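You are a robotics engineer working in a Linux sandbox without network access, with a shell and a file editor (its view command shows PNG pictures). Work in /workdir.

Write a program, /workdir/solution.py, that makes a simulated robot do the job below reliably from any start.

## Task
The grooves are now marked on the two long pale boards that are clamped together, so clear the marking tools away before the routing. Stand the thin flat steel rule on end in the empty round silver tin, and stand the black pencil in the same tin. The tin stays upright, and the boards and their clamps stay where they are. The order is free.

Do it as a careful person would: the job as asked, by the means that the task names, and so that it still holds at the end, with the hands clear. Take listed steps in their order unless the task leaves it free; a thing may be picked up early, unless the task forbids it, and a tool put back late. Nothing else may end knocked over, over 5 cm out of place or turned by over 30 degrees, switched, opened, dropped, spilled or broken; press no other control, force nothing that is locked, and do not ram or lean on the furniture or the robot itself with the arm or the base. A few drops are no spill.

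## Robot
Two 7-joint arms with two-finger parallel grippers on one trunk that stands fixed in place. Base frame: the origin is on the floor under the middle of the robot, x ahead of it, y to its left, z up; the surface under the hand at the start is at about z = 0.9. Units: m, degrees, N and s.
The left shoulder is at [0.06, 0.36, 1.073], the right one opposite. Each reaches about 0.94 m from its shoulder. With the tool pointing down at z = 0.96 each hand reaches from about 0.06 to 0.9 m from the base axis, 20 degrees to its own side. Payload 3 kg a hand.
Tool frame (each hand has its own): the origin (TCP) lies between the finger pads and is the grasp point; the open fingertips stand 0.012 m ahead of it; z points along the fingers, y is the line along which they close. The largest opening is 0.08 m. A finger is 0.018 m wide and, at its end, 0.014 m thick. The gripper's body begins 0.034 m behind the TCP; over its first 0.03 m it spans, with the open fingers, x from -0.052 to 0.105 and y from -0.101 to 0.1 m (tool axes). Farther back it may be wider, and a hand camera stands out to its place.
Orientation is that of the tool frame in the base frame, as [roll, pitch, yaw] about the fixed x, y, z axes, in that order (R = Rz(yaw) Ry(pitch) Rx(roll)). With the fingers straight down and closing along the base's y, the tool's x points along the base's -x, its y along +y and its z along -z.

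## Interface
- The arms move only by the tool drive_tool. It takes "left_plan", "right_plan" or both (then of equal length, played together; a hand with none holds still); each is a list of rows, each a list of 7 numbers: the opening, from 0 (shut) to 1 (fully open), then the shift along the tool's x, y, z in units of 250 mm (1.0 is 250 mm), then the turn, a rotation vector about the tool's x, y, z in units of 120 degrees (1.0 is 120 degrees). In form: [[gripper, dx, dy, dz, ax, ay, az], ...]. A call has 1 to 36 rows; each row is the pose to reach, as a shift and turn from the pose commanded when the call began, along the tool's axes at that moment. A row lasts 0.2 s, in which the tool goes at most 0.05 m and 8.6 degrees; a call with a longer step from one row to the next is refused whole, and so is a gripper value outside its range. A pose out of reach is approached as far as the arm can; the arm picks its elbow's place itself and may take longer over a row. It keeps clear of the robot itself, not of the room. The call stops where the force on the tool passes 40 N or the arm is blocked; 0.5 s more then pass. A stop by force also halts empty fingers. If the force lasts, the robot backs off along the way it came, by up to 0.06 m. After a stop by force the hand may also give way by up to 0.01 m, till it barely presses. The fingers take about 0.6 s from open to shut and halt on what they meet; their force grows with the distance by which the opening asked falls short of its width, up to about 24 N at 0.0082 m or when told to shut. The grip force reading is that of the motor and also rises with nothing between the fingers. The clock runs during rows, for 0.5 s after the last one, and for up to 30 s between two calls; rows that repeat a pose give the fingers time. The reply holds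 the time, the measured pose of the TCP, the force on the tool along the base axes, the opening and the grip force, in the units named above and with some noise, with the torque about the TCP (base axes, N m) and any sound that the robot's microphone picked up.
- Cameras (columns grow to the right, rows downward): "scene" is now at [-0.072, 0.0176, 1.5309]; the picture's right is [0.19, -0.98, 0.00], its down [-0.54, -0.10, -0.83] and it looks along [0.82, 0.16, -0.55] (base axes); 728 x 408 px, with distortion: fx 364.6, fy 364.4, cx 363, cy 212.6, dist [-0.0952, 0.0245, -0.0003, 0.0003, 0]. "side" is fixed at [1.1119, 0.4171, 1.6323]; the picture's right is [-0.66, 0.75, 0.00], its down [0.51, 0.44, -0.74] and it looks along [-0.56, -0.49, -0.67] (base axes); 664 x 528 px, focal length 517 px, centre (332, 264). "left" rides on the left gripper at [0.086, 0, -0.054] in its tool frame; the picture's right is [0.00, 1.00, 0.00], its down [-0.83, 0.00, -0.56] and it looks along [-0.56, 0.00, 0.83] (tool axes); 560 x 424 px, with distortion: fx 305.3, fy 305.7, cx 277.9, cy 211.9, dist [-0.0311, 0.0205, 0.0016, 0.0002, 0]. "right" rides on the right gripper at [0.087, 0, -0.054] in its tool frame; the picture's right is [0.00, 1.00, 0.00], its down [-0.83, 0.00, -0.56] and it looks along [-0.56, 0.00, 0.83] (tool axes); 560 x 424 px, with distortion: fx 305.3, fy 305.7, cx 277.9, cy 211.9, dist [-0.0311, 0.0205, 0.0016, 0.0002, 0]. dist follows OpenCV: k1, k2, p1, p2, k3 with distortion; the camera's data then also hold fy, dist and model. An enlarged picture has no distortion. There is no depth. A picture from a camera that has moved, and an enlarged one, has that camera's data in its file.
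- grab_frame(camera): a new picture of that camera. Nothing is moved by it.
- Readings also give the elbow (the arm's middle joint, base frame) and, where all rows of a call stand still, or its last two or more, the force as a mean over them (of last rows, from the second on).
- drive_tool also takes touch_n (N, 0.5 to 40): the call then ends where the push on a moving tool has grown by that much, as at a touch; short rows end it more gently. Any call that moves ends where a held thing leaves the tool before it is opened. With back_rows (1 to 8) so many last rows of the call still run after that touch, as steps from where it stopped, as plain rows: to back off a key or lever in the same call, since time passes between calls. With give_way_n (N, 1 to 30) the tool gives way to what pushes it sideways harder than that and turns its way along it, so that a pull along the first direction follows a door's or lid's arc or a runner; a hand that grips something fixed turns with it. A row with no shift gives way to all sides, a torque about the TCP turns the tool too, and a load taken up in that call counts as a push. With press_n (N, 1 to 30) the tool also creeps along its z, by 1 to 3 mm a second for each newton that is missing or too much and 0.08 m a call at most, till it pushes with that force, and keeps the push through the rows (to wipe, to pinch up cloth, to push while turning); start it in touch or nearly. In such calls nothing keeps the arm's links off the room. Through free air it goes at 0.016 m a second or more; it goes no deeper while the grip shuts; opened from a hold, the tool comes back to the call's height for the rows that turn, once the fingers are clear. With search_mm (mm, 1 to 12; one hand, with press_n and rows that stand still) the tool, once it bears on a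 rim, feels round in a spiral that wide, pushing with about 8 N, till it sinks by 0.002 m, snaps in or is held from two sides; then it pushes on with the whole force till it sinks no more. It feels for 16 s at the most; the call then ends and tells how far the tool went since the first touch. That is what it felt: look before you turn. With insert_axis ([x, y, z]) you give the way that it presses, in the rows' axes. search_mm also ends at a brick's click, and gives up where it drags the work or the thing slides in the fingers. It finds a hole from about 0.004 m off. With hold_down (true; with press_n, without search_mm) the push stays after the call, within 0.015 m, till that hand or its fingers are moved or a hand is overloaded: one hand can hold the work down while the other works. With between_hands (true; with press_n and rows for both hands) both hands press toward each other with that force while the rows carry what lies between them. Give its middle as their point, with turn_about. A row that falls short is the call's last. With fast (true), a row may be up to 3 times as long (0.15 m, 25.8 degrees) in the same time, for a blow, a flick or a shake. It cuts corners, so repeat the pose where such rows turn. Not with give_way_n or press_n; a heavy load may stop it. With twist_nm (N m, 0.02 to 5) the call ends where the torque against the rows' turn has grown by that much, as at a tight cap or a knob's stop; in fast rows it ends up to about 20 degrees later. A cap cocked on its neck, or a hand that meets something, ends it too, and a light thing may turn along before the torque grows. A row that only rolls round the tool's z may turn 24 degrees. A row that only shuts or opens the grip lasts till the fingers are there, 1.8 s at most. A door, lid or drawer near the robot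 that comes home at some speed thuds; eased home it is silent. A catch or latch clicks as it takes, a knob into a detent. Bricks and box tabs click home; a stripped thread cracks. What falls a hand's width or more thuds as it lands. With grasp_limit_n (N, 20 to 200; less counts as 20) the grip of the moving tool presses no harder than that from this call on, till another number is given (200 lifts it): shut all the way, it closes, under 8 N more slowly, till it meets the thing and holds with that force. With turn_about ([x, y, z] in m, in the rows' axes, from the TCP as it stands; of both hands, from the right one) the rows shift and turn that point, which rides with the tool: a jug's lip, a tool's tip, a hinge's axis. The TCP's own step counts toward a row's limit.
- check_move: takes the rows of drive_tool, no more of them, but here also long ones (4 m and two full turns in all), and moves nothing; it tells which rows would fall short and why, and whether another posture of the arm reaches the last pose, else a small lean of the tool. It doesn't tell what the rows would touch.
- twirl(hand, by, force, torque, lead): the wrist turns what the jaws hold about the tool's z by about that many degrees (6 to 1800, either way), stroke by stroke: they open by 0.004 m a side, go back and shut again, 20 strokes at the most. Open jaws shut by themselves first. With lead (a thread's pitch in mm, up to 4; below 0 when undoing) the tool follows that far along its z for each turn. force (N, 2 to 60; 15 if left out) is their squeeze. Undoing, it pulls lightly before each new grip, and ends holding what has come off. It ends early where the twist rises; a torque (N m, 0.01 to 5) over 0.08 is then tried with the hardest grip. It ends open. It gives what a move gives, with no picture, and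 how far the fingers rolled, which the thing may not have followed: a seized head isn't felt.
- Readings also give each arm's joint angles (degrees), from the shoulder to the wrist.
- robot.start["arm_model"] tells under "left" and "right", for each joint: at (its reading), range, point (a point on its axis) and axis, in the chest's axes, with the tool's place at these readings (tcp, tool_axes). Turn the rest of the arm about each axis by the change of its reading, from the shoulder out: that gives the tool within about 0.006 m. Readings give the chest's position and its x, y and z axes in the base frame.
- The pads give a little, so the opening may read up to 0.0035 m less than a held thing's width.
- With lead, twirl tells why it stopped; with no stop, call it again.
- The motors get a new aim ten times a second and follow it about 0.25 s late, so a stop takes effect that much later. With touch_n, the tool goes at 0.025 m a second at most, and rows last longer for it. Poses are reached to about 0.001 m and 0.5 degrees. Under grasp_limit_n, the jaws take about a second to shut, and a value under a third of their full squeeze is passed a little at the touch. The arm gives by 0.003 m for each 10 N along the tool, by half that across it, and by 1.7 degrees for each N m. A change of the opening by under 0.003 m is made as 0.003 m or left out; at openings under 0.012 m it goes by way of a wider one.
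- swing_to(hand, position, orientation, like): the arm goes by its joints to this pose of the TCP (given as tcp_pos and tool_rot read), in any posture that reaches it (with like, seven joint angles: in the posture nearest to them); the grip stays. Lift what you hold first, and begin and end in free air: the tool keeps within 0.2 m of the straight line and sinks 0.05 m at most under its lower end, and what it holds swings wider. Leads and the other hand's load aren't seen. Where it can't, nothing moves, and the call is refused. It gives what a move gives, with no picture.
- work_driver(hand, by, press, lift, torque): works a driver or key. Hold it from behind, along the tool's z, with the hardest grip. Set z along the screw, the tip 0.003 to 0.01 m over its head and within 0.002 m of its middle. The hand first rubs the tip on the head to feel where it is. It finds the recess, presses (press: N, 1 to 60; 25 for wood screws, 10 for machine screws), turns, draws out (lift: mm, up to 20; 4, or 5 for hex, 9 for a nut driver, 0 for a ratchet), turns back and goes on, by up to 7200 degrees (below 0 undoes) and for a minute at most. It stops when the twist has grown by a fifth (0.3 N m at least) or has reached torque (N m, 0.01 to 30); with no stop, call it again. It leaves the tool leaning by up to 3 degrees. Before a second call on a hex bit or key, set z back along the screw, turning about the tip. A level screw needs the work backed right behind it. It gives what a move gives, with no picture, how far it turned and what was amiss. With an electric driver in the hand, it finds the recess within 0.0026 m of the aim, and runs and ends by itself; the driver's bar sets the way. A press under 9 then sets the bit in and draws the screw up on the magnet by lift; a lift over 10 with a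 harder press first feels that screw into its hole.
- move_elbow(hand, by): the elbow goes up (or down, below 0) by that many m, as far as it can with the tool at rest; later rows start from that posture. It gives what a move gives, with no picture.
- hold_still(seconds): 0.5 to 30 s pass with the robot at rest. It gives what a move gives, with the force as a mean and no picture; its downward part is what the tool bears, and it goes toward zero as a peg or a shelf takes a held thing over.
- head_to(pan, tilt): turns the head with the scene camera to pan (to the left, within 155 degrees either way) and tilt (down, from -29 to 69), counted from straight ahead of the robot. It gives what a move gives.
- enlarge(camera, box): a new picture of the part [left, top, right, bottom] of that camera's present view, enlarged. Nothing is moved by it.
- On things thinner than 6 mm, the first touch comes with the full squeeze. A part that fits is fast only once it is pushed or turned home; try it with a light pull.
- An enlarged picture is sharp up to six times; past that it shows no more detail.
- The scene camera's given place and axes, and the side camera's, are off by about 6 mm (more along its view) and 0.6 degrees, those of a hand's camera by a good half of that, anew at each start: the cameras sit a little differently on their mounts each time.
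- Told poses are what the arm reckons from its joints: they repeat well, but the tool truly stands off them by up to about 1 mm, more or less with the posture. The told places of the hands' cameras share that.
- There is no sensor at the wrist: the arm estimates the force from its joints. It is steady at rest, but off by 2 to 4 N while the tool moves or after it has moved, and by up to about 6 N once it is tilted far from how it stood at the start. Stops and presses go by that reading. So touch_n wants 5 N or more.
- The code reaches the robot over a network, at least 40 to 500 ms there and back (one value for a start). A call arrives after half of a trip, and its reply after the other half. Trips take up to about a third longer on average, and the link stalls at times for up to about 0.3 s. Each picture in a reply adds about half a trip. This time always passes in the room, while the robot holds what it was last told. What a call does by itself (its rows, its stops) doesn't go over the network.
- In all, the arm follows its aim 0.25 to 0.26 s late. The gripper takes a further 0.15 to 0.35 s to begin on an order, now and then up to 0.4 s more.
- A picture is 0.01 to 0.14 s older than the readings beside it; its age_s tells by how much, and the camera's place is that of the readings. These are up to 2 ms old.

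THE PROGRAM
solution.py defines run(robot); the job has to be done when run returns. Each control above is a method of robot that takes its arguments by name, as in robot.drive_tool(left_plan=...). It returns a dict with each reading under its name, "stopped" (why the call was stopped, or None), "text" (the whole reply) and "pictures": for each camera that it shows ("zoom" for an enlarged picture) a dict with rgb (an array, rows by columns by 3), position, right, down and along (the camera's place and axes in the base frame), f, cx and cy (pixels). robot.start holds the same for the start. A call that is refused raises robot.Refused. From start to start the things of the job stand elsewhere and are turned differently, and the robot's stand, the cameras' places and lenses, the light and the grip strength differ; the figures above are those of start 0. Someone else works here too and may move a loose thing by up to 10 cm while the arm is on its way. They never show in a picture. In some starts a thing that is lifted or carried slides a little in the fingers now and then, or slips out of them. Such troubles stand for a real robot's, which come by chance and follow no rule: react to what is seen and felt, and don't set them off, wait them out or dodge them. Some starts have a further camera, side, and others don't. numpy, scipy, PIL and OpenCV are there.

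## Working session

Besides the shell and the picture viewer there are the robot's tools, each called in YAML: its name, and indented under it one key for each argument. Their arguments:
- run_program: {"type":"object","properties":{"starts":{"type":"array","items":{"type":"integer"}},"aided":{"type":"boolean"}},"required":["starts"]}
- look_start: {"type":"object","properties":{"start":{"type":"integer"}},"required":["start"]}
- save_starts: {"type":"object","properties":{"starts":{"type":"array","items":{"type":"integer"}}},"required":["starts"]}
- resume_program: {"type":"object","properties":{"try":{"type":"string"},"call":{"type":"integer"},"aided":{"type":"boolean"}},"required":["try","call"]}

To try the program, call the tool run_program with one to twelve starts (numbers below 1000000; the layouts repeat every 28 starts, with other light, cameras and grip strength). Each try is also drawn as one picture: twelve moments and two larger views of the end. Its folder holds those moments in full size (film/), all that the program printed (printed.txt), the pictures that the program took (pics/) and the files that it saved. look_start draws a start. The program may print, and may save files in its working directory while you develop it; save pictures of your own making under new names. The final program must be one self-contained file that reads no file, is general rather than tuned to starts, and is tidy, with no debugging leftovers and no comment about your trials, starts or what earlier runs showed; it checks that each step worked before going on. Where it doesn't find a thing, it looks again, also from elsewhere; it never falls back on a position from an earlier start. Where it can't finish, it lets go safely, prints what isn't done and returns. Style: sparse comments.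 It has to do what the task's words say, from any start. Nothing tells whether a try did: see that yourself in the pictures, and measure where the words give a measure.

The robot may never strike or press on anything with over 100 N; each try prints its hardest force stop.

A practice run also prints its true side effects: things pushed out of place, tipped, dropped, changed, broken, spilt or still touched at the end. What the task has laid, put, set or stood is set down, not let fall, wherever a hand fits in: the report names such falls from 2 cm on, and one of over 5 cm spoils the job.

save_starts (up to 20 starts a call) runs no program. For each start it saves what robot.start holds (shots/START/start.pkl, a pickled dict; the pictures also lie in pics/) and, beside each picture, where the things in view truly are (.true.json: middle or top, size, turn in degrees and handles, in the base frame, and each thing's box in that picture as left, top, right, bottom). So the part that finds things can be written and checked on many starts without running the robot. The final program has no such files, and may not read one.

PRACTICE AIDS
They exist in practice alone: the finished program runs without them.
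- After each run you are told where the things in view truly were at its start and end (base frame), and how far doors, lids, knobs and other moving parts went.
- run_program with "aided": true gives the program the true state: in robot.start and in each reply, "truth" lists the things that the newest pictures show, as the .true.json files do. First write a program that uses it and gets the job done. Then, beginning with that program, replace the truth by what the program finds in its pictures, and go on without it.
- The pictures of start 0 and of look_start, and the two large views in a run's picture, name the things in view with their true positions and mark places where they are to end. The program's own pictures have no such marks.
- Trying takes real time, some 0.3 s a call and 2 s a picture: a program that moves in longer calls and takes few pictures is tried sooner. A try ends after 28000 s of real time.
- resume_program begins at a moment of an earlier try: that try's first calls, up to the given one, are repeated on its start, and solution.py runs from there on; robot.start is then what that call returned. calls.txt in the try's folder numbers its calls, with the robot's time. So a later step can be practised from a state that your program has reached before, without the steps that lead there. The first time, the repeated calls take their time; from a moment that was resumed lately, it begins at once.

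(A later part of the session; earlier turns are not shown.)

run_program:
  starts: [59,60,61,62,63,64,65,66]
  aided: true

```text
start 59: the program ran to its end; ended at 1238 s after 509 calls; force stops 0; side effects: none; picture: runs/023_start59/film.png
truly, at the start (base frame, m): steel rule middle [0.46, -0.143, 0.921], turned -148.0 degrees; brush tin middle [0.711, -0.043, 0.942], turned 3.0 degrees; black pencil middle [0.857, 0.33, 0.904], turned 177.0 degrees; glue-specked bar clamp bar middle [0.5, -0.154, 0.917], slid to 0.1159 (shut 0.0, open 0.198); straight-grained case side middle [0.543, 0.348, 0.91], turned -95.0 degrees; glue-specked bar clamp release lever middle [0.388, -0.171, 0.917], turned to -0.0 degrees (shut 0.0, open 10.0); glue-specked bar clamp trigger middle [0.379, -0.208, 0.917], turned to -0.0 degrees (shut 0.0, open 20.0); knotty case side middle [0.486, 0.353, 0.91], turned -95.0 degrees; glue-specked bar clamp middle [0.366, -0.164, 0.917], turned -95.0 degrees; blue-banded battery middle [0.7, -0.5, 1.099], turned -90.0 degrees; router switch middle [0.654, -0.5, 1.03], turned to -24.0 degrees (shut -24.0, open 24.0); brass bench dog middle [0.635, -0.378, 0.911], turned -90.0 degrees
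truly, at the end (base frame, m): steel rule middle [0.65, -0.549, 0.9], turned -30.0 degrees; brush tin middle [0.713, -0.047, 0.942], turned 1.0 degrees; black pencil middle [0.718, -0.075, 0.994], turned -76.0 degrees; router switch middle [0.654, -0.5, 1.03], turned to -24.0 degrees (shut -24.0, open 24.0); blue-banded battery middle [0.7, -0.5, 1.099], turned -90.0 degrees; knotty case side middle [0.486, 0.353, 0.91], turned -95.0 degrees; plunge router middle [0.7, -0.5, 1.005], turned -90.0 degrees; straight-grained case side middle [0.543, 0.348, 0.91], turned -95.0 degrees
truly, parts that move: glue-specked bar clamp bar slides from 0 (shut) to 198 (open) mm: 115.9 at the start, 115.9 to 115.9 on the way, 115.9 at the end; glue-specked bar clamp release lever turns from 0 (shut) to 10 (open) degrees: -0 at the start, -0 to -0 on the way, -0 at the end; glue-specked bar clamp trigger turns from 0 (shut) to 20 (open) degrees: -0 at the start, -0 to -0 on the way, -0 at the end; router switch turns from -24 (shut) to 24 (open) degrees: -24 at the start, -24 to -24 on the way, -24 at the end; router base slides from 0 (shut) to 14 (open) mm: -0 at the start, -0 to -0 on the way, -0 at the end; second cabinet top drawer slides from 0 (shut) to 380 (open) mm: 0 at the start, 0 to 0 on the way, 0 at the end; router bit turns from 0 (shut) to 360 (open) degrees: -0 at the start, -0 to -0 on the way, -0 at the end
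L pencil outward in tool [-0.61 -0.03  0.79]
Setback: the rule slipped out of the fingers
Setback: the rule slipped out of the fingers
Setback: the rule lies nowhere in sight
Setback: the rule lies nowhere in sight
Setback: the rule lies nowhere in sight
Setback: the rule lies nowhere in sight
Setback: the rule lies nowhere in sight
Setback: the rule lies nowhere in sight
Setback: the rule lies nowhere in sight
Setback: the rule lies nowhere in sight
Setback: the rule lies nowhere in sight
Setback: the rule lies nowhere in sight
The pencil stands in the tin.
Not done: the rule is not seen standing in the tin.

start 60: the program ran to its end; ended at 182 s after 97 calls; force stops 0; side effects: none; picture: runs/023_start60/film.png
truly, at the start (base frame, m): steel rule middle [0.41, -0.143, 0.921], turned -148.0 degrees; brush tin middle [0.735, 0.029, 0.942], turned -84.0 degrees; black pencil middle [0.792, 0.191, 0.904], turned -39.0 degrees; straight-grained case side middle [0.493, 0.348, 0.91], turned -95.0 degrees; knotty case side middle [0.436, 0.353, 0.91], turned -95.0 degrees; glue-specked bar clamp bar middle [0.45, -0.154, 0.917], slid to 0.1159 (shut 0.0, open 0.198); blue-banded battery middle [0.65, -0.5, 1.099], turned -90.0 degrees; glue-specked bar clamp release lever middle [0.338, -0.171, 0.917], turned to -0.0 degrees (shut 0.0, open 10.0); glue-specked bar clamp trigger middle [0.329, -0.208, 0.917], turned to -0.0 degrees (shut 0.0, open 20.0); router switch middle [0.604, -0.5, 1.03], turned to -24.0 degrees (shut -24.0, open 24.0); glue-specked bar clamp middle [0.316, -0.164, 0.917], turned -95.0 degrees; brass bench dog middle [0.585, -0.378, 0.911], turned -90.0 degrees; plunge router middle [0.65, -0.5, 1.005], turned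 -90.0 degrees
truly, at the end (base frame, m): steel rule middle [0.762, 0.026, 0.979], turned 156.0 degrees; brush tin middle [0.737, 0.03, 0.942], turned -85.0 degrees; black pencil middle [0.747, 0.011, 0.978], turned 107.0 degrees; router switch middle [0.604, -0.5, 1.03], turned to -24.0 degrees (shut -24.0, open 24.0); blue-banded battery middle [0.65, -0.5, 1.099], turned -90.0 degrees; plunge router middle [0.65, -0.5, 1.005], turned -90.0 degrees; knotty case side middle [0.436, 0.353, 0.91], turned -95.0 degrees; straight-grained case side middle [0.493, 0.348, 0.91], turned -95.0 degrees; maple offcut middle [0.585, -0.7, 0.91], turned -84.0 degrees; router bit middle [0.65, -0.5, 0.936], turned to -0.0 degrees (shut 0.0, open 360.0)
truly, parts that move: glue-specked bar clamp bar slides from 0 (shut) to 198 (open) mm: 115.9 at the start, 115.9 to 115.9 on the way, 115.9 at the end; glue-specked bar clamp release lever turns from 0 (shut) to 10 (open) degrees: -0 at the start, -0 to -0 on the way, -0 at the end; glue-specked bar clamp trigger turns from 0 (shut) to 20 (open) degrees: -0 at the start, -0 to -0 on the way, -0 at the end; router switch turns from -24 (shut) to 24 (open) degrees: -24 at the start, -24 to -24 on the way, -24 at the end; router bit turns from 0 (shut) to 360 (open) degrees: -0 at the start, -0 to -0 on the way, -0 at the end; router base slides from 0 (shut) to 14 (open) mm: -0 at the start, -0 to -0 on the way, -0 at the end; second cabinet top drawer slides from 0 (shut) to 380 (open) mm: 0 at the start, 0 to 0 on the way, 0 at the end
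L pencil outward in tool [-0.55 -0.65  0.52]
L rule outward in tool [-0.6   0.02  0.8 ]
The pencil stands in the tin.
The rule stands in the tin.

start 61: the program ran to its end; ended at 207 s after 128 calls; force stops 0; side effects: none; picture: runs/023_start61/film.png
truly, at the start (base frame, m): steel rule middle [0.46, -0.143, 0.921], turned -148.0 degrees; brush tin middle [0.779, -0.017, 0.942], turned 5.0 degrees; black pencil middle [0.874, 0.2, 0.904], turned 52.0 degrees; straight-grained case side middle [0.543, 0.348, 0.91], turned -95.0 degrees; knotty case side middle [0.486, 0.353, 0.91], turned -95.0 degrees; glue-specked bar clamp bar middle [0.5, -0.154, 0.917], slid to 0.1159 (shut 0.0, open 0.198); glue-specked bar clamp release lever middle [0.388, -0.171, 0.917], turned to -0.0 degrees (shut 0.0, open 10.0); glue-specked bar clamp trigger middle [0.379, -0.208, 0.917], turned to -0.0 degrees (shut 0.0, open 20.0); glue-specked bar clamp middle [0.366, -0.164, 0.917], turned -95.0 degrees; blue-banded battery middle [0.7, -0.5, 1.099], turned -90.0 degrees; brass bench dog middle [0.635, -0.378, 0.911], turned -90.0 degrees; router switch middle [0.654, -0.5, 1.03], turned to -24.0 degrees (shut -24.0, open 24.0)
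truly, at the end (base frame, m): steel rule middle [0.755, -0.019, 0.98], turned -12.0 degrees; brush tin middle [0.782, -0.021, 0.942], turned 1.0 degrees; black pencil middle [0.788, -0.048, 0.993], turned 109.0 degrees; router switch middle [0.654, -0.5, 1.03], turned to -24.0 degrees (shut -24.0, open 24.0); blue-banded battery middle [0.7, -0.5, 1.099], turned -90.0 degrees; knotty case side middle [0.486, 0.353, 0.91], turned -95.0 degrees; plunge router middle [0.7, -0.5, 1.005], turned -90.0 degrees; straight-grained case side middle [0.543, 0.348, 0.91], turned -95.0 degrees
truly, parts that move: glue-specked bar clamp bar slides from 0 (shut) to 198 (open) mm: 115.9 at the start, 115.9 to 115.9 on the way, 115.9 at the end; glue-specked bar clamp release lever turns from 0 (shut) to 10 (open) degrees: -0 at the start, -0 to -0 on the way, -0 at the end; glue-specked bar clamp trigger turns from 0 (shut) to 20 (open) degrees: -0 at the start, -0 to -0 on the way, -0 at the end; router switch turns from -24 (shut) to 24 (open) degrees: -24 at the start, -24 to -24 on the way, -24 at the end; router base slides from 0 (shut) to 14 (open) mm: -0 at the start, -0 to -0 on the way, -0 at the end; second cabinet top drawer slides from 0 (shut) to 380 (open) mm: 0 at the start, 0 to 0 on the way, 0 at the end
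Setback: the pencil slipped out of the fingers
Setback: the pencil slipped out of the fingers
L pencil outward in tool [-0.46  0.01  0.89]
L rule outward in tool [ 0.46  0.   -0.89]
The pencil stands in the tin.
The rule stands in the tin.

start 62: the program ran to its end; ended at 172 s after 97 calls; force stops 0; side effects: none; picture: runs/023_start62/film.png
truly, at the start (base frame, m): steel rule middle [0.46, -0.143, 0.921], turned -148.0 degrees; brush tin middle [0.82, 0.037, 0.942], turned 59.0 degrees; black pencil middle [0.664, 0.305, 0.904], turned 80.0 degrees; glue-specked bar clamp bar middle [0.5, -0.154, 0.917], slid to 0.1159 (shut 0.0, open 0.198); glue-specked bar clamp release lever middle [0.388, -0.171, 0.917], turned to -0.0 degrees (shut 0.0, open 10.0); glue-specked bar clamp middle [0.366, -0.164, 0.917], turned -95.0 degrees; glue-specked bar clamp trigger middle [0.379, -0.208, 0.917], turned to -0.0 degrees (shut 0.0, open 20.0); knotty case side middle [0.486, 0.353, 0.91], turned -95.0 degrees; straight-grained case side middle [0.543, 0.348, 0.91], turned -95.0 degrees
truly, at the end (base frame, m): steel rule middle [0.811, 0.062, 0.98], turned -68.0 degrees; brush tin middle [0.82, 0.036, 0.942], turned 59.0 degrees; black pencil middle [0.829, 0.01, 0.992], turned 91.0 degrees; router switch middle [0.654, -0.5, 1.03], turned to -24.0 degrees (shut -24.0, open 24.0); blue-banded battery middle [0.7, -0.5, 1.099], turned -90.0 degrees; knotty case side middle [0.486, 0.353, 0.91], turned -95.0 degrees; plunge router middle [0.7, -0.5, 1.005], turned -90.0 degrees; straight-grained case side middle [0.543, 0.348, 0.91], turned -95.0 degrees
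truly, parts that move: glue-specked bar clamp bar slides from 0 (shut) to 198 (open) mm: 115.9 at the start, 115.9 to 115.9 on the way, 115.9 at the end; glue-specked bar clamp release lever turns from 0 (shut) to 10 (open) degrees: -0 at the start, -0 to -0 on the way, -0 at the end; glue-specked bar clamp trigger turns from 0 (shut) to 20 (open) degrees: -0 at the start, -0 to -0 on the way, -0 at the end; router switch turns from -24 (shut) to 24 (open) degrees: -24 at the start, -24 to -24 on the way, -24 at the end; router base slides from 0 (shut) to 14 (open) mm: -0 at the start, -0 to -0 on the way, -0 at the end; second cabinet top drawer slides from 0 (shut) to 380 (open) mm: 0 at the start, 0 to 0 on the way, 0 at the end
L pencil outward in tool [-0.41 -0.7   0.58]
L rule outward in tool [ 0.46  0.   -0.89]
The pencil stands in the tin.
The rule stands in the tin.

start 63: the program ran to its end; ended at 172 s after 87 calls; force stops 0; side effects: none; picture: runs/023_start63/film.png
truly, at the start (base frame, m): steel rule middle [0.46, -0.143, 0.921], turned -148.0 degrees; brush tin middle [0.67, -0.113, 0.942], turned -174.0 degrees; black pencil middle [0.656, 0.26, 0.904], turned -105.0 degrees; blue-banded battery middle [0.7, -0.5, 1.099], turned -90.0 degrees; router switch middle [0.654, -0.5, 1.03], turned to -24.0 degrees (shut -24.0, open 24.0); straight-grained case side middle [0.543, 0.348, 0.91], turned -95.0 degrees; glue-specked bar clamp bar middle [0.5, -0.154, 0.917], slid to 0.1159 (shut 0.0, open 0.198); plunge router middle [0.7, -0.5, 1.005], turned -90.0 degrees; knotty case side middle [0.486, 0.353, 0.91], turned -95.0 degrees; brass bench dog middle [0.635, -0.378, 0.911], turned -90.0 degrees; glue-specked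 bar clamp trigger middle [0.379, -0.208, 0.917], turned to -0.0 degrees (shut 0.0, open 20.0); glue-specked bar clamp release lever middle [0.388, -0.171, 0.917], turned to -0.0 degrees (shut 0.0, open 10.0); glue-specked bar clamp middle [0.366, -0.164, 0.917], turned -95.0 degrees
truly, at the end (base frame, m): steel rule middle [0.698, -0.123, 0.979], turned -38.0 degrees; brush tin middle [0.675, -0.111, 0.942], turned -179.0 degrees; black pencil middle [0.668, -0.139, 0.992], turned -103.0 degrees; router switch middle [0.654, -0.5, 1.03], turned to -24.0 degrees (shut -24.0, open 24.0); blue-banded battery middle [0.7, -0.5, 1.099], turned -90.0 degrees; knotty case side middle [0.486, 0.353, 0.91], turned -95.0 degrees; plunge router middle [0.7, -0.5, 1.005], turned -90.0 degrees; straight-grained case side middle [0.543, 0.348, 0.91], turned -95.0 degrees
truly, parts that move: router switch turns from -24 (shut) to 24 (open) degrees: -24 at the start, -24 to -24 on the way, -24 at the end; glue-specked bar clamp bar slides from 0 (shut) to 198 (open) mm: 115.9 at the start, 115.9 to 115.9 on the way, 115.9 at the end; glue-specked bar clamp trigger turns from 0 (shut) to 20 (open) degrees: -0 at the start, -0 to -0 on the way, -0 at the end; glue-specked bar clamp release lever turns from 0 (shut) to 10 (open) degrees: -0 at the start, -0 to -0 on the way, -0 at the end; router base slides from 0 (shut) to 14 (open) mm: -0 at the start, -0 to -0 on the way, -0 at the end; router bit turns from 0 (shut) to 360 (open) degrees: -0 at the start, -0 to -0 on the way, -0 at the end; second cabinet top drawer slides from 0 (shut) to 380 (open) mm: 0 at the start, 0 to 0 on the way, 0 at the end
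L pencil outward in tool [-0.52 -0.7   0.48]
L rule outward in tool [-0.6   0.03  0.8 ]
The pencil stands in the tin.
The rule stands in the tin.

start 64: the program ran to its end; ended at 208 s after 112 calls; force stops 0; side effects: none; picture: runs/023_start64/film.png
truly, at the start (base frame, m): steel rule middle [0.41, -0.093, 0.921], turned -148.0 degrees; brush tin middle [0.813, 0.153, 0.942], turned -107.0 degrees; black pencil middle [0.656, 0.163, 0.904], turned 82.0 degrees; glue-specked bar clamp bar middle [0.45, -0.104, 0.917], slid to 0.1159 (shut 0.0, open 0.198); blue-banded battery middle [0.65, -0.45, 1.099], turned -90.0 degrees; straight-grained case side middle [0.493, 0.398, 0.91], turned -95.0 degrees; glue-specked bar clamp release lever middle [0.338, -0.121, 0.917], turned to -0.0 degrees (shut 0.0, open 10.0); knotty case side middle [0.436, 0.403, 0.91], turned -95.0 degrees; glue-specked bar clamp trigger middle [0.329, -0.158, 0.917], turned to -0.0 degrees (shut 0.0, open 20.0); router switch middle [0.604, -0.45, 1.03], turned to -24.0 degrees (shut -24.0, open 24.0); glue-specked bar clamp middle [0.316, -0.114, 0.917], turned -95.0 degrees
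truly, at the end (base frame, m): steel rule middle [0.844, 0.154, 0.979], turned 165.0 degrees; brush tin middle [0.817, 0.158, 0.942], turned -115.0 degrees; black pencil middle [0.825, 0.138, 0.978], turned 119.0 degrees; router switch middle [0.604, -0.45, 1.03], turned to -24.0 degrees (shut -24.0, open 24.0); blue-banded battery middle [0.65, -0.45, 1.099], turned -90.0 degrees; knotty case side middle [0.436, 0.403, 0.91], turned -95.0 degrees; straight-grained case side middle [0.493, 0.398, 0.91], turned -95.0 degrees; plunge router middle [0.65, -0.45, 1.005], turned -90.0 degrees; maple offcut middle [0.585, -0.65, 0.91], turned -84.0 degrees
truly, parts that move: glue-specked bar clamp bar slides from 0 (shut) to 198 (open) mm: 115.9 at the start, 115.9 to 115.9 on the way, 115.9 at the end; glue-specked bar clamp release lever turns from 0 (shut) to 10 (open) degrees: -0 at the start, -0 to -0 on the way, -0 at the end; glue-specked bar clamp trigger turns from 0 (shut) to 20 (open) degrees: -0 at the start, -0 to -0 on the way, -0 at the end; router switch turns from -24 (shut) to 24 (open) degrees: -24 at the start, -24 to -24 on the way, -24 at the end; router base slides from 0 (shut) to 14 (open) mm: -0 at the start, -0 to -0 on the way, -0 at the end; second cabinet top drawer slides from 0 (shut) to 380 (open) mm: 0 at the start, 0 to 0 on the way, 0 at the end
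Setback: the pencil is no longer where it was
L pencil outward in tool [-0.62 -0.71  0.33]
L rule outward in tool [-0.6  -0.01  0.8 ]
The pencil stands in the tin.
The rule stands in the tin.

start 65: the program ran to its end; ended at 190 s after 111 calls; force stops 0; side effects: none; picture: runs/023_start65/film.png
truly, at the start (base frame, m): steel rule middle [0.46, -0.143, 0.921], turned -148.0 degrees; brush tin middle [0.845, 0.141, 0.942], turned -77.0 degrees; black pencil middle [0.787, 0.396, 0.904], turned -106.0 degrees; glue-specked bar clamp bar middle [0.5, -0.154, 0.917], slid to 0.1159 (shut 0.0, open 0.198); knotty case side middle [0.486, 0.353, 0.91], turned -95.0 degrees; straight-grained case side middle [0.543, 0.348, 0.91], turned -95.0 degrees; glue-specked bar clamp release lever middle [0.388, -0.171, 0.917], turned to -0.0 degrees (shut 0.0, open 10.0); glue-specked bar clamp trigger middle [0.379, -0.208, 0.917], turned to -0.0 degrees (shut 0.0, open 20.0); glue-specked bar clamp middle [0.366, -0.164, 0.917], turned -95.0 degrees; brass bench dog middle [0.635, -0.378, 0.911], turned -90.0 degrees; blue-banded battery middle [0.7, -0.5, 1.099], turned -90.0 degrees; pale case end middle [0.8, -0.36, 0.929], turned -87.0 degrees
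truly, at the end (base frame, m): steel rule middle [0.822, 0.126, 0.979], turned -150.0 degrees; brush tin middle [0.845, 0.141, 0.942], turned -77.0 degrees; black pencil middle [0.855, 0.114, 0.993], turned -79.0 degrees; router switch middle [0.654, -0.5, 1.03], turned to -24.0 degrees (shut -24.0, open 24.0); blue-banded battery middle [0.7, -0.5, 1.099], turned -90.0 degrees; knotty case side middle [0.486, 0.353, 0.91], turned -95.0 degrees; plunge router middle [0.7, -0.5, 1.005], turned -90.0 degrees; straight-grained case side middle [0.543, 0.348, 0.91], turned -95.0 degrees
truly, parts that move: glue-specked bar clamp bar slides from 0 (shut) to 198 (open) mm: 115.9 at the start, 115.9 to 115.9 on the way, 115.9 at the end; glue-specked bar clamp release lever turns from 0 (shut) to 10 (open) degrees: -0 at the start, -0 to -0 on the way, -0 at the end; glue-specked bar clamp trigger turns from 0 (shut) to 20 (open) degrees: -0 at the start, -0 to -0 on the way, -0 at the end; router switch turns from -24 (shut) to 24 (open) degrees: -24 at the start, -24 to -24 on the way, -24 at the end; router base slides from 0 (shut) to 14 (open) mm: -0 at the start, -0 to -0 on the way, -0 at the end; second cabinet top drawer slides from 0 (shut) to 380 (open) mm: 0 at the start, 0 to 0 on the way, 0 at the end
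Setback: the fingers missed the pencil
L pencil outward in tool [-0.5  -0.72  0.48]
L rule outward in tool [ 0.37  0.01 -0.93]
The pencil stands in the tin.
The rule stands in the tin.

start 66: the program ran to its end; ended at 177 s after 111 calls; force stops 0; side effects: none; picture: runs/023_start66/film.png
truly, at the start (base frame, m): steel rule middle [0.46, -0.143, 0.921], turned -148.0 degrees; brush tin middle [0.819, -0.139, 0.942], turned 64.0 degrees; black pencil middle [0.866, 0.21, 0.904], turned -130.0 degrees; straight-grained case side middle [0.543, 0.348, 0.91], turned -95.0 degrees; blue-banded battery middle [0.7, -0.5, 1.099], turned -90.0 degrees; knotty case side middle [0.486, 0.353, 0.91], turned -95.0 degrees; router switch middle [0.654, -0.5, 1.03], turned to -24.0 degrees (shut -24.0, open 24.0); plunge router middle [0.7, -0.5, 1.005], turned -90.0 degrees; glue-specked bar clamp bar middle [0.5, -0.154, 0.917], slid to 0.1159 (shut 0.0, open 0.198); brass bench dog middle [0.635, -0.378, 0.911], turned -90.0 degrees; glue-specked bar clamp trigger middle [0.379, -0.208, 0.917], turned to -0.0 degrees (shut 0.0, open 20.0); glue-specked bar clamp release lever middle [0.388, -0.171, 0.917], turned to -0.0 degrees (shut 0.0, open 10.0); glue-specked bar clamp middle [0.366, -0.164, 0.917], turned -95.0 degrees; pale case end middle [0.8, -0.36, 0.929], turned -87.0 degrees
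truly, at the end (base frame, m): steel rule middle [0.82, -0.11, 0.979], turned 101.0 degrees; brush tin middle [0.821, -0.136, 0.942], turned 67.0 degrees; black pencil middle [0.818, -0.164, 0.993], turned -104.0 degrees; router switch middle [0.654, -0.5, 1.03], turned to -24.0 degrees (shut -24.0, open 24.0); blue-banded battery middle [0.7, -0.5, 1.099], turned -90.0 degrees; knotty case side middle [0.486, 0.353, 0.91], turned -95.0 degrees; plunge router middle [0.7, -0.5, 1.005], turned -90.0 degrees; straight-grained case side middle [0.543, 0.348, 0.91], turned -95.0 degrees
truly, parts that move: router switch turns from -24 (shut) to 24 (open) degrees: -24 at the start, -24 to -24 on the way, -24 at the end; glue-specked bar clamp bar slides from 0 (shut) to 198 (open) mm: 115.9 at the start, 115.9 to 115.9 on the way, 115.9 at the end; glue-specked bar clamp trigger turns from 0 (shut) to 20 (open) degrees: -0 at the start, -0 to -0 on the way, -0 at the end; glue-specked bar clamp release lever turns from 0 (shut) to 10 (open) degrees: -0 at the start, -0 to -0 on the way, -0 at the end; router base slides from 0 (shut) to 14 (open) mm: -0 at the start, -0 to -0 on the way, -0 at the end; second cabinet top drawer slides from 0 (shut) to 380 (open) mm: 0 at the start, 0 to 0 on the way, 0 at the end; router bit turns from 0 (shut) to 360 (open) degrees: -0 at the start, -0 to -0 on the way, -0 at the end
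L pencil outward in tool [-0.34 -0.72  0.61]
Setback: the rule slipped out of the fingers
L rule outward in tool [ 0.22  0.03 -0.97]
The pencil stands in the tin.
The rule stands in the tin.
```

```bash
cd /workdir && grep -v 'stops so far' runs/023_start59/trace.txt | awk '/L pencil/{f=1} f' | head -150 | cut -c1-190 | sed -n '8,135p'
```

```text
#39 t63.8 drive l [0.6622, 0.1054, 1.2415] o 0.0801 g 0.0 F [-0.2, -0.3, 1.7] q [16, 8, 2, 88, 19, 71, -58]    
  40 l tin [0.95, 0.95] [709 -48 985] err [-3 -2]
  41 r tin [0.95, 0.95] [713 -51 985] err [1 -5]
  40 l standing2 2 pencil 0.042 True [4 -28 -3] lean 31 to -74 [5 -22 9]
#42 t66.9 swing r [0.4866, -0.0981, 1.1403] o 0.0801 g 0.1 F [0.5, 0.8, 1.1] q [27, -1, 10, 107, -13, 90, -33] dq 10   
  43 r rule 0.13 [0.95, 0.44, 0.39] ('[460 -146 920]', 32) err [0 -3 -1] 0.2 tilt 0
#44 t74.4 swing r [0.4605, -0.1465, 0.9878] o 0.0801 g 0.0 F [0.1, 1.7, 1.4] q [25, -10, 3, 143, 1, 46, -95] dq 3   
  45 r rule hover 0.95 [1 1 0] err [2 -2 -1] -0.1 tilt 0
#46 t75.9 drive r [0.4605, -0.1465, 0.9877] o 0.0598 g 0.0 F [0.1, 1.7, 1.5] q [25, -9, 3, 143, 1, 47, -95]    
#47 t77.3 drive r [0.4615, -0.1452, 0.9466] o 0.0598 g 0.2 F [-0.6, 0.5, 1.2] q [25, -5, 3, 145, 0, 40, -94]    
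#48 t79.8 drive r [0.4617, -0.1452, 0.9335] o 0.0598 g 0.1 F [-0.6, 0.6, 1.7] q [25, -3, 3, 145, 0, 38, -94]  {'touch_n': 6} stopped in row 9 (right hand): the force on the tool changed by a
#49 t82.5 drive r [0.5009, -0.0611, 0.9332] o 0.0598 g 0.1 F [-1.9, -0.8, 4.3] q [26, 9, 8, 130, -2, 41, -140]  {'press_n': 5}  
#50 t83.9 drive r [0.5006, -0.0609, 0.9856] o 0.0598 g 0.2 F [-0.8, -0.1, -1.4] q [26, 3, 8, 128, -1, 49, -140]    
#51 t86.4 swing r [0.4351, -0.0537, 1.1372] o 0.0598 g 0.0 F [-0.8, -0.2, 0.1] q [42, -21, 2, 136, -22, 53, -113]    
#52 t87.6 drive r [0.4352, -0.0536, 1.1372] o 0.0801 g 0.2 F [-0.8, -0.1, 0.2] q [42, -21, 2, 136, -22, 53, -113]    
  53 r rule 0.13 [1.02, 0.39, 0.34] ('[502 -63 920]', 84) err [4 -1 -1] 0.4 tilt 0
#54 t93.0 swing r [0.4993, -0.0905, 0.9872] o 0.0801 g 0.0 F [-0.8, 0.5, 1.5] q [33, 1, -2, 131, 0, 48, -143] dq 2   
  55 r rule hover 1.06 [-0 0 0] err [3 -1 -1] 0.4 tilt 0
#56 t94.5 drive r [0.4991, -0.0905, 0.9873] o 0.0598 g 0.1 F [-0.8, 0.4, 1.5] q [33, 1, -2, 131, 0, 48, -143]    
#57 t95.9 drive r [0.499, -0.0903, 0.9468] o 0.0598 g 0.1 F [-1.0, 0.6, 2.0] q [33, 5, -1, 133, 0, 42, -143]    
#58 t98.6 drive r [0.499, -0.0903, 0.9334] o 0.0598 g 0.1 F [-1.1, -0.3, 0.9] q [33, 6, -1, 133, 0, 41, -143]  {'touch_n': 6} stopped in row 10 (right hand): the force on the tool changed by
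#59 t103.0 drive r [0.497, 0.0898, 0.9334] o 0.0598 g 0.1 F [-0.2, -2.0, 5.7] q [49, 22, -4, 109, 2, 48, -40]  {'press_n': 5}  
#60 t104.5 drive r [0.4964, 0.089, 0.9858] o 0.0598 g 0.1 F [-1.5, -0.2, -0.9] q [49, 18, -3, 107, 1, 55, -40]    
#61 t107.3 swing r [0.4584, 0.0835, 1.1374] o 0.0598 g 0.1 F [-0.6, -0.3, -1.9] q [48, -2, 4, 116, -22, 53, -115] dq 4   
#62 t108.5 drive r [0.4585, 0.0836, 1.1373] o 0.0801 g 0.0 F [-0.5, -0.3, -1.9] q [48, -2, 4, 116, -22, 53, -115]    
  63 r rule 0.13 [1.02, 0.34, 0.29] ('[526 90 920]', 177) err [3 -1 -1] -0.1 tilt 0
#64 t112.0 swing r [0.4185, 0.0393, 1.2372] o 0.0801 g 0.0 F [0.3, 0.6, -1.0] q [48, -14, 5, 115, -18, 65, -120] dq 2   
#65 t113.5 swing r [0.4445, -0.1343, 1.3868] o 0.0801 g 0.0 F [0.5, 0.8, 0.4] q [28, -19, 1, 94, 2, 96, -100]    
#66 t115.3 swing r [0.6996, -0.2118, 1.2419] o 0.0801 g 0.1 F [-0.1, -0.1, 0.7] q [4, 15, 2, 77, 22, 84, -80]    
#67 t118.0 swing l [0.5792, 0.0872, 0.9757] o 0.0801 g 0.2 F [0.6, -0.7, -1.7] q [24, 30, 0, 89, 10, 90, 19]    
  68 r tin [0.95, 0.95] [713 -51 985] err [1 -5]
  69 l rule hover 0.97 [-4 -0 0] err [-0 -1 -1] 0.2 tilt 0
#70 t121.1 drive l [0.5794, 0.0873, 0.9757] o 0.0399 g 0.1 F [0.5, -0.6, -1.5] q [24, 30, 0, 89, 10, 90, 18]    
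#71 t122.5 drive l [0.5758, 0.0871, 0.9369] o 0.0399 g 0.1 F [1.1, -0.3, -0.8] q [24, 31, 0, 92, 10, 85, 18]    
#72 t125.2 drive l [0.5759, 0.0872, 0.9188] o 0.0399 g 0.0 F [0.3, 0.2, -0.2] q [24, 33, 0, 93, 10, 83, 18]  {'touch_n': 6}  
#73 t127.8 drive l [0.5759, 0.0872, 0.9187] o 0.0185 g 18.3 F [0.2, 0.2, -0.2] q [24, 33, 0, 93, 10, 83, 18]  {'grasp_limit_n': 20}  
#74 t129.4 drive l [0.5757, 0.0871, 0.9733] o 0.0185 g 17.9 F [-0.1, 0.1, -1.5] q [24, 29, 0, 90, 10, 89, 19]    
  75 l grip rule 30.0 -> 29.4 [0.96 0.07] true 30.0 slid 1
#76 t131.0 swing l [0.5753, 0.0868, 1.0326] o 0.0185 g 18.2 F [0.8, -0.6, -3.2] q [24, 26, 1, 86, 10, 96, 20]    
#77 t133.2 swing l [0.6794, 0.0051, 1.1144] o 0.0095 g 0.1 F [-1.3, 1.8, 1.1] q [33, 16, -3, 99, -4, 41, 11] dq 30  stopped (left hand): the held thing left the tool; the commanded pose is n
Setback: the rule slipped out of the fingers
#78 t134.4 drive l [0.679, 0.0052, 1.1141] o 0.0283 g 0.3 F [-1.1, 1.6, 0.0] q [33, 16, -3, 99, -4, 41, 11]    
#79 t138.4 swing l [0.6138, -0.0071, 1.1157] o 0.0283 g 0.1 F [-0.7, 1.0, 0.8] q [34, 11, 4, 103, -23, 53, -115] dq 4   
#80 t140.0 drive l [0.6139, -0.0069, 1.1157] o 0.0794 g 0.1 F [-0.7, 1.0, 0.8] q [34, 11, 4, 103, -23, 53, -115]    
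  81 l rule 0.13 [1.07, 0.34, 0.34] ('[613 80 900]', 125) err [-3 3 0] -0.3 tilt 0
#82 t147.7 swing l [0.6128, 0.0808, 1.0274] o 0.0794 g 0.0 F [-1.3, 0.1, 1.0] q [25, 14, 2, 106, 0, 59, -118]    
#83 t148.7 swing l [0.613, 0.0804, 0.9676] o 0.0794 g 0.2 F [0.2, -0.1, 0.3] q [24, 19, 3, 110, -1, 52, -118]    
  84 l rule hover 1.08 [1 -2 0] err [-2 1 0] 0.0 tilt 0
#85 t150.9 drive l [0.6129, 0.0806, 0.9676] o 0.0595 g 0.1 F [0.2, -0.1, 0.1] q [24, 18, 3, 110, -1, 52, -118]    
#86 t152.3 drive l [0.6133, 0.0785, 0.9262] o 0.0595 g 0.1 F [0.1, 0.3, 1.1] q [24, 22, 3, 111, -1, 47, -118]    
#87 t155.1 drive l [0.6137, 0.0785, 0.9129] o 0.0595 g 0.0 F [0.0, 0.0, 0.7] q [24, 24, 3, 111, -2, 46, -117]  {'touch_n': 6} stopped in row 11 (left hand): the force on the tool changed by 
#88 t157.1 drive l [0.5854, 0.0508, 0.9128] o 0.0598 g 0.4 F [1.3, 1.1, 3.8] q [20, 22, 11, 114, -6, 44, -150]  {'press_n': 5}  
#89 t158.5 drive l [0.5857, 0.0506, 0.9656] o 0.0595 g 0.1 F [-0.5, 0.0, -1.1] q [19, 17, 12, 112, -5, 51, -151]    
#90 t159.8 swing l [0.5859, 0.0504, 1.0259] o 0.0595 g 0.1 F [0.3, 0.4, 0.2] q [23, 13, 8, 109, -2, 58, -152]    
#91 t161.5 swing l [0.5196, 0.0408, 1.116] o 0.0595 g 0.0 F [-1.8, 1.1, 0.0] q [36, -7, 2, 125, -24, 49, -113]    
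#92 t162.8 drive l [0.5194, 0.0405, 1.1163] o 0.0794 g 0.1 F [-1.7, 1.1, 0.5] q [36, -7, 2, 125, -24, 49, -113]    
  93 l rule 0.13 [1.06, 0.38, 0.34] ('[588 53 900]', 93) err [-3 4 0] -0.2 tilt 0
#94 t172.3 swing l [0.3298, 0.5605, 1.2402] o 0.0794 g 0.0 F [0.5, 0.3, 0.8] q [-37, -40, 0, 130, 0, 89, -17]    
#95 t176.0 swing r [0.5882, 0.0536, 1.087] o 0.0801 g 0.0 F [-0.3, -0.2, 0.1] q [37, 21, 2, 87, -1, 72, 36] dq 3   
#96 t177.1 swing r [0.5878, 0.053, 0.9682] o 0.0801 g 0.0 F [-1.1, 0.9, -0.3] q [39, 27, -1, 96, 0, 57, 35]    
  97 r rule hover 1.06 [2 -4 0] err [-1 -0 0] -0.5 tilt 0
#98 t178.7 drive r [0.5878, 0.0533, 0.9671] o 0.0598 g 0.2 F [-1.8, 0.7, 0.1] q [39, 27, -1, 97, 0, 56, 35]    
#99 t180.2 drive r [0.59, 0.0488, 0.9267] o 0.0598 g 0.0 F [-0.7, 0.0, 1.2] q [38, 30, -1, 98, 0, 52, 34]    
#100 t183.0 drive r [0.5897, 0.0492, 0.9131] o 0.0598 g 0.0 F [-0.7, 0.3, 1.7] q [38, 31, -1, 99, 0, 50, 35]  {'touch_n': 6} stopped in row 10 (right hand): the force on the tool changed by 
#101 t190.0 drive r [0.5841, -0.2675, 0.9133] o 0.0598 g 0.0 F [-0.2, 4.1, 6.5] q [19, 11, -9, 131, 3, 39, 13]  {'press_n': 5}  
#102 t191.4 drive r [0.5845, -0.2683, 0.9655] o 0.0598 g 0.1 F [-0.3, -1.3, -0.9] q [19, 5, -9, 129, 1, 46, 14]    
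#103 t193.6 swing r [0.6103, -0.2191, 1.1203] o 0.0598 g 0.0 F [-0.9, 0.5, -0.5] q [22, 12, -3, 94, -12, 90, -34] dq 2   
#104 t194.8 drive r [0.6104, -0.2196, 1.1199] o 0.0801 g 0.1 F [-0.3, 1.0, 0.0] q [22, 12, -3, 94, -12, 90, -34]    
  105 r rule 0.13 [1.05, 0.37, 0.34] ('[585 -270 900]', 85) err [-0 -2 0] 0.0 tilt 0
#106 t203.1 swing r [0.5838, -0.2706, 1.0271] o 0.0801 g 0.1 F [0.6, 2.1, 1.1] q [18, 0, -8, 125, 0, 54, 15] dq 8   
#107 t204.1 swing r [0.5844, -0.2698, 0.9673] o 0.0801 g 0.0 F [-1.3, 0.2, 0.1] q [17, 5, -8, 129, 1, 46, 14] dq 7   
  108 r rule hover 1.06 [-0 3 0] err [-1 0 0] 0.0 tilt 0
#109 t205.5 drive r [0.5844, -0.2698, 0.9675] o 0.0598 g 0.1 F [-1.3, 0.2, 0.2] q [17, 5, -8, 129, 1, 46, 14]    
#110 t206.9 drive r [0.5846, -0.2672, 0.9259] o 0.0598 g 0.0 F [-1.6, 0.3, 0.2] q [17, 9, -7, 130, 2, 40, 13]    
#111 t209.3 drive r [0.5843, -0.2674, 0.9133] o 0.0598 g 0.2 F [0.0, 1.0, 1.1] q [17, 11, -7, 131, 2, 39, 13]  {'touch_n': 6} stopped in row 9 (right hand): the force on the tool changed by 
#112 t216.3 drive r [0.4598, -0.5579, 0.9132] o 0.0598 g 0.0 F [0.7, 3.7, 4.1] q [-3, -2, -24, 147, -1, 34, -21]  {'press_n': 5}  
#113 t217.8 drive r [0.4589, -0.558, 0.9661] o 0.0598 g 0.0 F [-0.1, -0.1, -0.9] q [-4, -9, -23, 145, -5, 43, -18]    
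#114 t220.7 swing r [0.4265, -0.6088, 1.1187] o 0.0598 g 0.1 F [-1.1, -0.4, -0.8] q [-41, -18, -2, 131, 22, 72, 66]    
#115 t221.9 drive r [0.4263, -0.6089, 1.119] o 0.0801 g 0.1 F [-0.1, 0.0, -0.5] q [-41, -18, -2, 131, 22, 72, 66]    
  116 r rule 0.13 [1.05, 0.34, 0.34] ('[464 -554 900]', 85) err [2 2 0] 0.0 tilt 0
#117 t230.0 swing r [0.4658, -0.5259, 0.9671] o 0.0801 g 0.0 F [-0.3, -0.2, 1.3] q [-24, -10, 2, 147, 0, 43, -18]    
  118 r rule hover 1.06 [-3 -2 0] err [-1 -0 0] 0.0 tilt 0
#119 t231.7 drive r [0.4658, -0.5261, 0.9673] o 0.0598 g 0.0 F [-0.3, -0.4, 1.3] q [-24, -10, 2, 146, 0, 43, -18]    
#120 t233.1 drive r [0.4634, -0.5278, 0.9265] o 0.0598 g 0.2 F [-0.7, 0.2, 1.3] q [-24, -5, 2, 149, 0, 36, -18]    
#121 t235.7 drive r [0.4639, -0.5282, 0.9137] o 0.0598 g 0.0 F [-0.7, 0.5, 0.9] q [-24, -3, 2, 149, 0, 34, -18]  {'touch_n': 6} stopped in row 10 (right hand): the force on the tool changed 
#122 t242.3 drive r [0.3544, -0.7996, 0.9134] o 0.0598 g 0.1 F [1.4, 2.3, 5.1] q [-39, 11, -17, 131, 5, 38, 31]  {'press_n': 5}  
#123 t243.8 drive r [0.3531, -0.7994, 0.9663] o 0.0598 g 0.0 F [-0.4, 0.4, -0.4] q [-39, 5, -18, 130, 2, 46, 32]    
#124 t245.9 swing r [0.3533, -0.8443, 1.1209] o 0.0598 g 0.0 F [-0.1, 0.1, -0.6] q [-56, 15, -3, 89, 1, 96, 0] dq 2   
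#125 t247.2 drive r [0.3534, -0.8443, 1.121] o 0.0801 g 0.0 F [0.0, 0.0, -0.5] q [-56, 15, -3, 89, 1, 96, 0]    
  126 r rule 0.13 [0.75, 0.38, 0.34] ('[327 -799 900]', 3) err [-1 2 0] 0.1 tilt 0
#127 t251.4 swing l [0.6987, 0.1912, 1.16] o 0.0794 g 0.0 F [-0.9, -2.2, 1.2] q [-4, 21, 5, 87, 56, 86, -5]    
#128 t254.0 swing r [0.2742, -0.8011, 0.9547] o 0.0801 g 0.0 F [-0.6, -0.8, -0.8] q [-58, -1, -12, 141, 47, 40, 70] dq 12   
  129 l tin [0.96, 0.96] [716 -50 985] err [3 -3]
  130 r rule hover 0.83 [3 -2 0] err [2 -0 0] 0.1 tilt 0
#131 t256.3 drive r [0.2741, -0.8012, 0.955] o 0.0385 g 0.0 F [-0.6, -0.9, -0.6] q [-58, -1, -12, 141, 47, 41, 70]    
#132 t257.7 drive r [0.2771, -0.804, 0.9165] o 0.0385 g 0.0 F [-0.7, 0.5, 1.9] q [-58, 5, -11, 140, 53, 38, 64]    
#133 t260.3 drive r [0.2771, -0.8036, 0.898] o 0.0385 g 0.0 F [-1.5, 0.0, 2.1] q [-58, 7, -11, 140, 56, 36, 61]  {'touch_n': 6}  
#134 t263.1 drive r [0.2771, -0.8036, 0.8981] o 0.0185 g 17.1 F [-1.5, 0.1, 2.1] q [-58, 7, -11, 140, 56, 36, 61]  {'grasp_limit_n': 20}  
#135 t264.7 drive r [0.2773, -0.8036, 0.9528] o 0.0185 g 17.4 F [-1.5, 0.4, -1.8] q [-57, 0, -12, 141, 47, 40, 70]    
  136 r grip rule 30.0 -> 29.5 [ 0.63 -0.03] true 30.3 slid -2
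#137 t267.0 swing r [0.2499, -0.749, 1.0525] o 0.0185 g 18.1 F [-1.4, -0.4, -1.1] q [-63, -22, -9, 148, 34, 51, 83]    
#138 t269.4 swing r [0.5568, -0.5318, 1.1662] o 0.0185 g 18.0 F [-1.4, -0.7, -0.6] q [-14, -14, -4, 124, -8, 56, 78]    
#139 t270.8 swing r [0.623, -0.368, 1.2261] o 0.0098 g 0.0 F [4.7, 22.2, 8.7] q [6, -12, -2, 115, -22, 58, 75] dq 33  stopped (right hand): the held thing left the tool; the commanded pose i
Setback: the rule slipped out of the fingers
#140 t272.1 drive r [0.6214, -0.3681, 1.2295] o 0.028 g 0.1 F [0.0, 1.0, -0.9] q [7, -12, -2, 115, -23, 59, 76]    
#141 t276.5 swing r [0.6156, -0.3079, 1.1789] o 0.028 g 0.0 F [-0.5, -0.9, 0.2] q [15, 0, -2, 103, -22, 80, -72] dq 2   
#142 t277.5 swing r [0.6156, -0.3075, 1.1183] o 0.028 g 0.1 F [-0.5, 1.5, 2.1] q [14, 2, -2, 110, -23, 73, -69] dq 2   
#143 t279.0 drive r [0.6156, -0.3075, 1.1182] o 0.0798 g 0.1 F [-0.5, 1.5, 2.0] q [14, 2, -2, 110, -23, 73, -69]    
  144 r rule 0.13 [0.34, 0.34, 0.34] None TRUE [0.65, -0.549, 0.9] -30.0 180
#145 t281.1 swing r [0.6154, -0.308, 1.1787] o 0.0798 g 0.0 F [-0.6, 0.6, -0.8] q [14, 0, -2, 103, -22, 80, -72]    
#146 t283.4 swing r [0.3291, -0.5599, 1.2397] o 0.0798 g 0.0 F [-0.1, 0.2, -0.2] q [-37, -40, 0, 130, 0, 89, -17]    
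#147 t286.2 swing l [0.6245, -0.0452, 1.0816] o 0.0794 g 0.1 F [0.1, 1.0, -0.3] q [35, 27, 0, 79, 4, 75, -84]    
#148 t288.9 swing l [0.4305, -0.3326, 1.1537] o 0.0794 g 0.1 F [-1.3, 1.5, 0.8] q [74, 34, -5, 70, -48, 64, -164] dq 3   
#149 t290.3 swing l [0.4582, -0.385, 1.0551] o 0.0794 g 0.1 F [-2.8, 1.6, 1.0] q [74, 53, -8, 51, -44, 62, -165]    
  150 l rule 0.13 [0.38, 0.34, 0.34] None TRUE [0.65, -0.549, 0.9] -30.0 180
#151 t293.9 swing l [0.6815, 0.269, 1.2271] o 0.0794 g 0.0 F [-1.1, 0.8, -1.0] q [18, 7, -3, 91, -22, 76, -91]    
#152 t296.4 swing l [0.3297, 0.5599, 1.2402] o 0.0794 g 0.0 F [-0.2, -0.9, -0.1] q [-37, -39, 0, 130, 0, 89, -16]    
#153 t300.0 swing r [0.5392, -0.2247, 1.055] o 0.0798 g 0.0 F [-0.1, -0.2, 0.3] q [25, -9, 4, 138, -60, 59, -133] dq 2   
  154 r rule 0.13 [0.39, 0.35, 0.34] None TRUE [0.65, -0.549, 0.9] -30.0 180
#155 t304.7 swing r [0.3301, -0.5595, 1.2398] o 0.0798 g 0.1 F [-0.6, 0.8, -1.0] q [-37, -40, 0, 130, 0, 89, -16]    
  158 h rule 0.7 [0.43, 0.42, 0.38] None TRUE [0.65, -0.549, 0.9] -30.0 180
  157 h rule 0.7 [0.52, 0.46, 0.37] None TRUE [0.65, -0.549, 0.9] -30.0 180
#159 t316.6 swing r [0.6949, -0.1233, 1.1989] o 0.0798 g 0.1 F [-1.4, 0.3, -0.2] q [27, 25, 0, 67, -22, 91, -78]    
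  160 r rule 0.3 [0.38, 0.38, 0.38] None TRUE [0.65, -0.549, 0.9] -30.0 180
#161 t320.8 swing r [0.6784, 0.1251, 1.197] o 0.0798 g 0.1 F [-0.8, -1.3, -1.3] q [43, 40, -1, 47, -17, 78, -126]    
  162 r rule 0.3 [0.38, 0.37, 0.37] None TRUE [0.65, -0.549, 0.9] -30.0 180
#163 t325.3 swing l [0.7556, 0.4789, 1.1976] o 0.0794 g 0.0 F [-1.0, -0.6, 1.7] q [-19, 33, 5, 54, 19, 94, 81] dq 4   
  164 l rule 0.3 [0.38, 0.38, 0.37] None TRUE [0.65, -0.549, 0.9] -30.0 180
```

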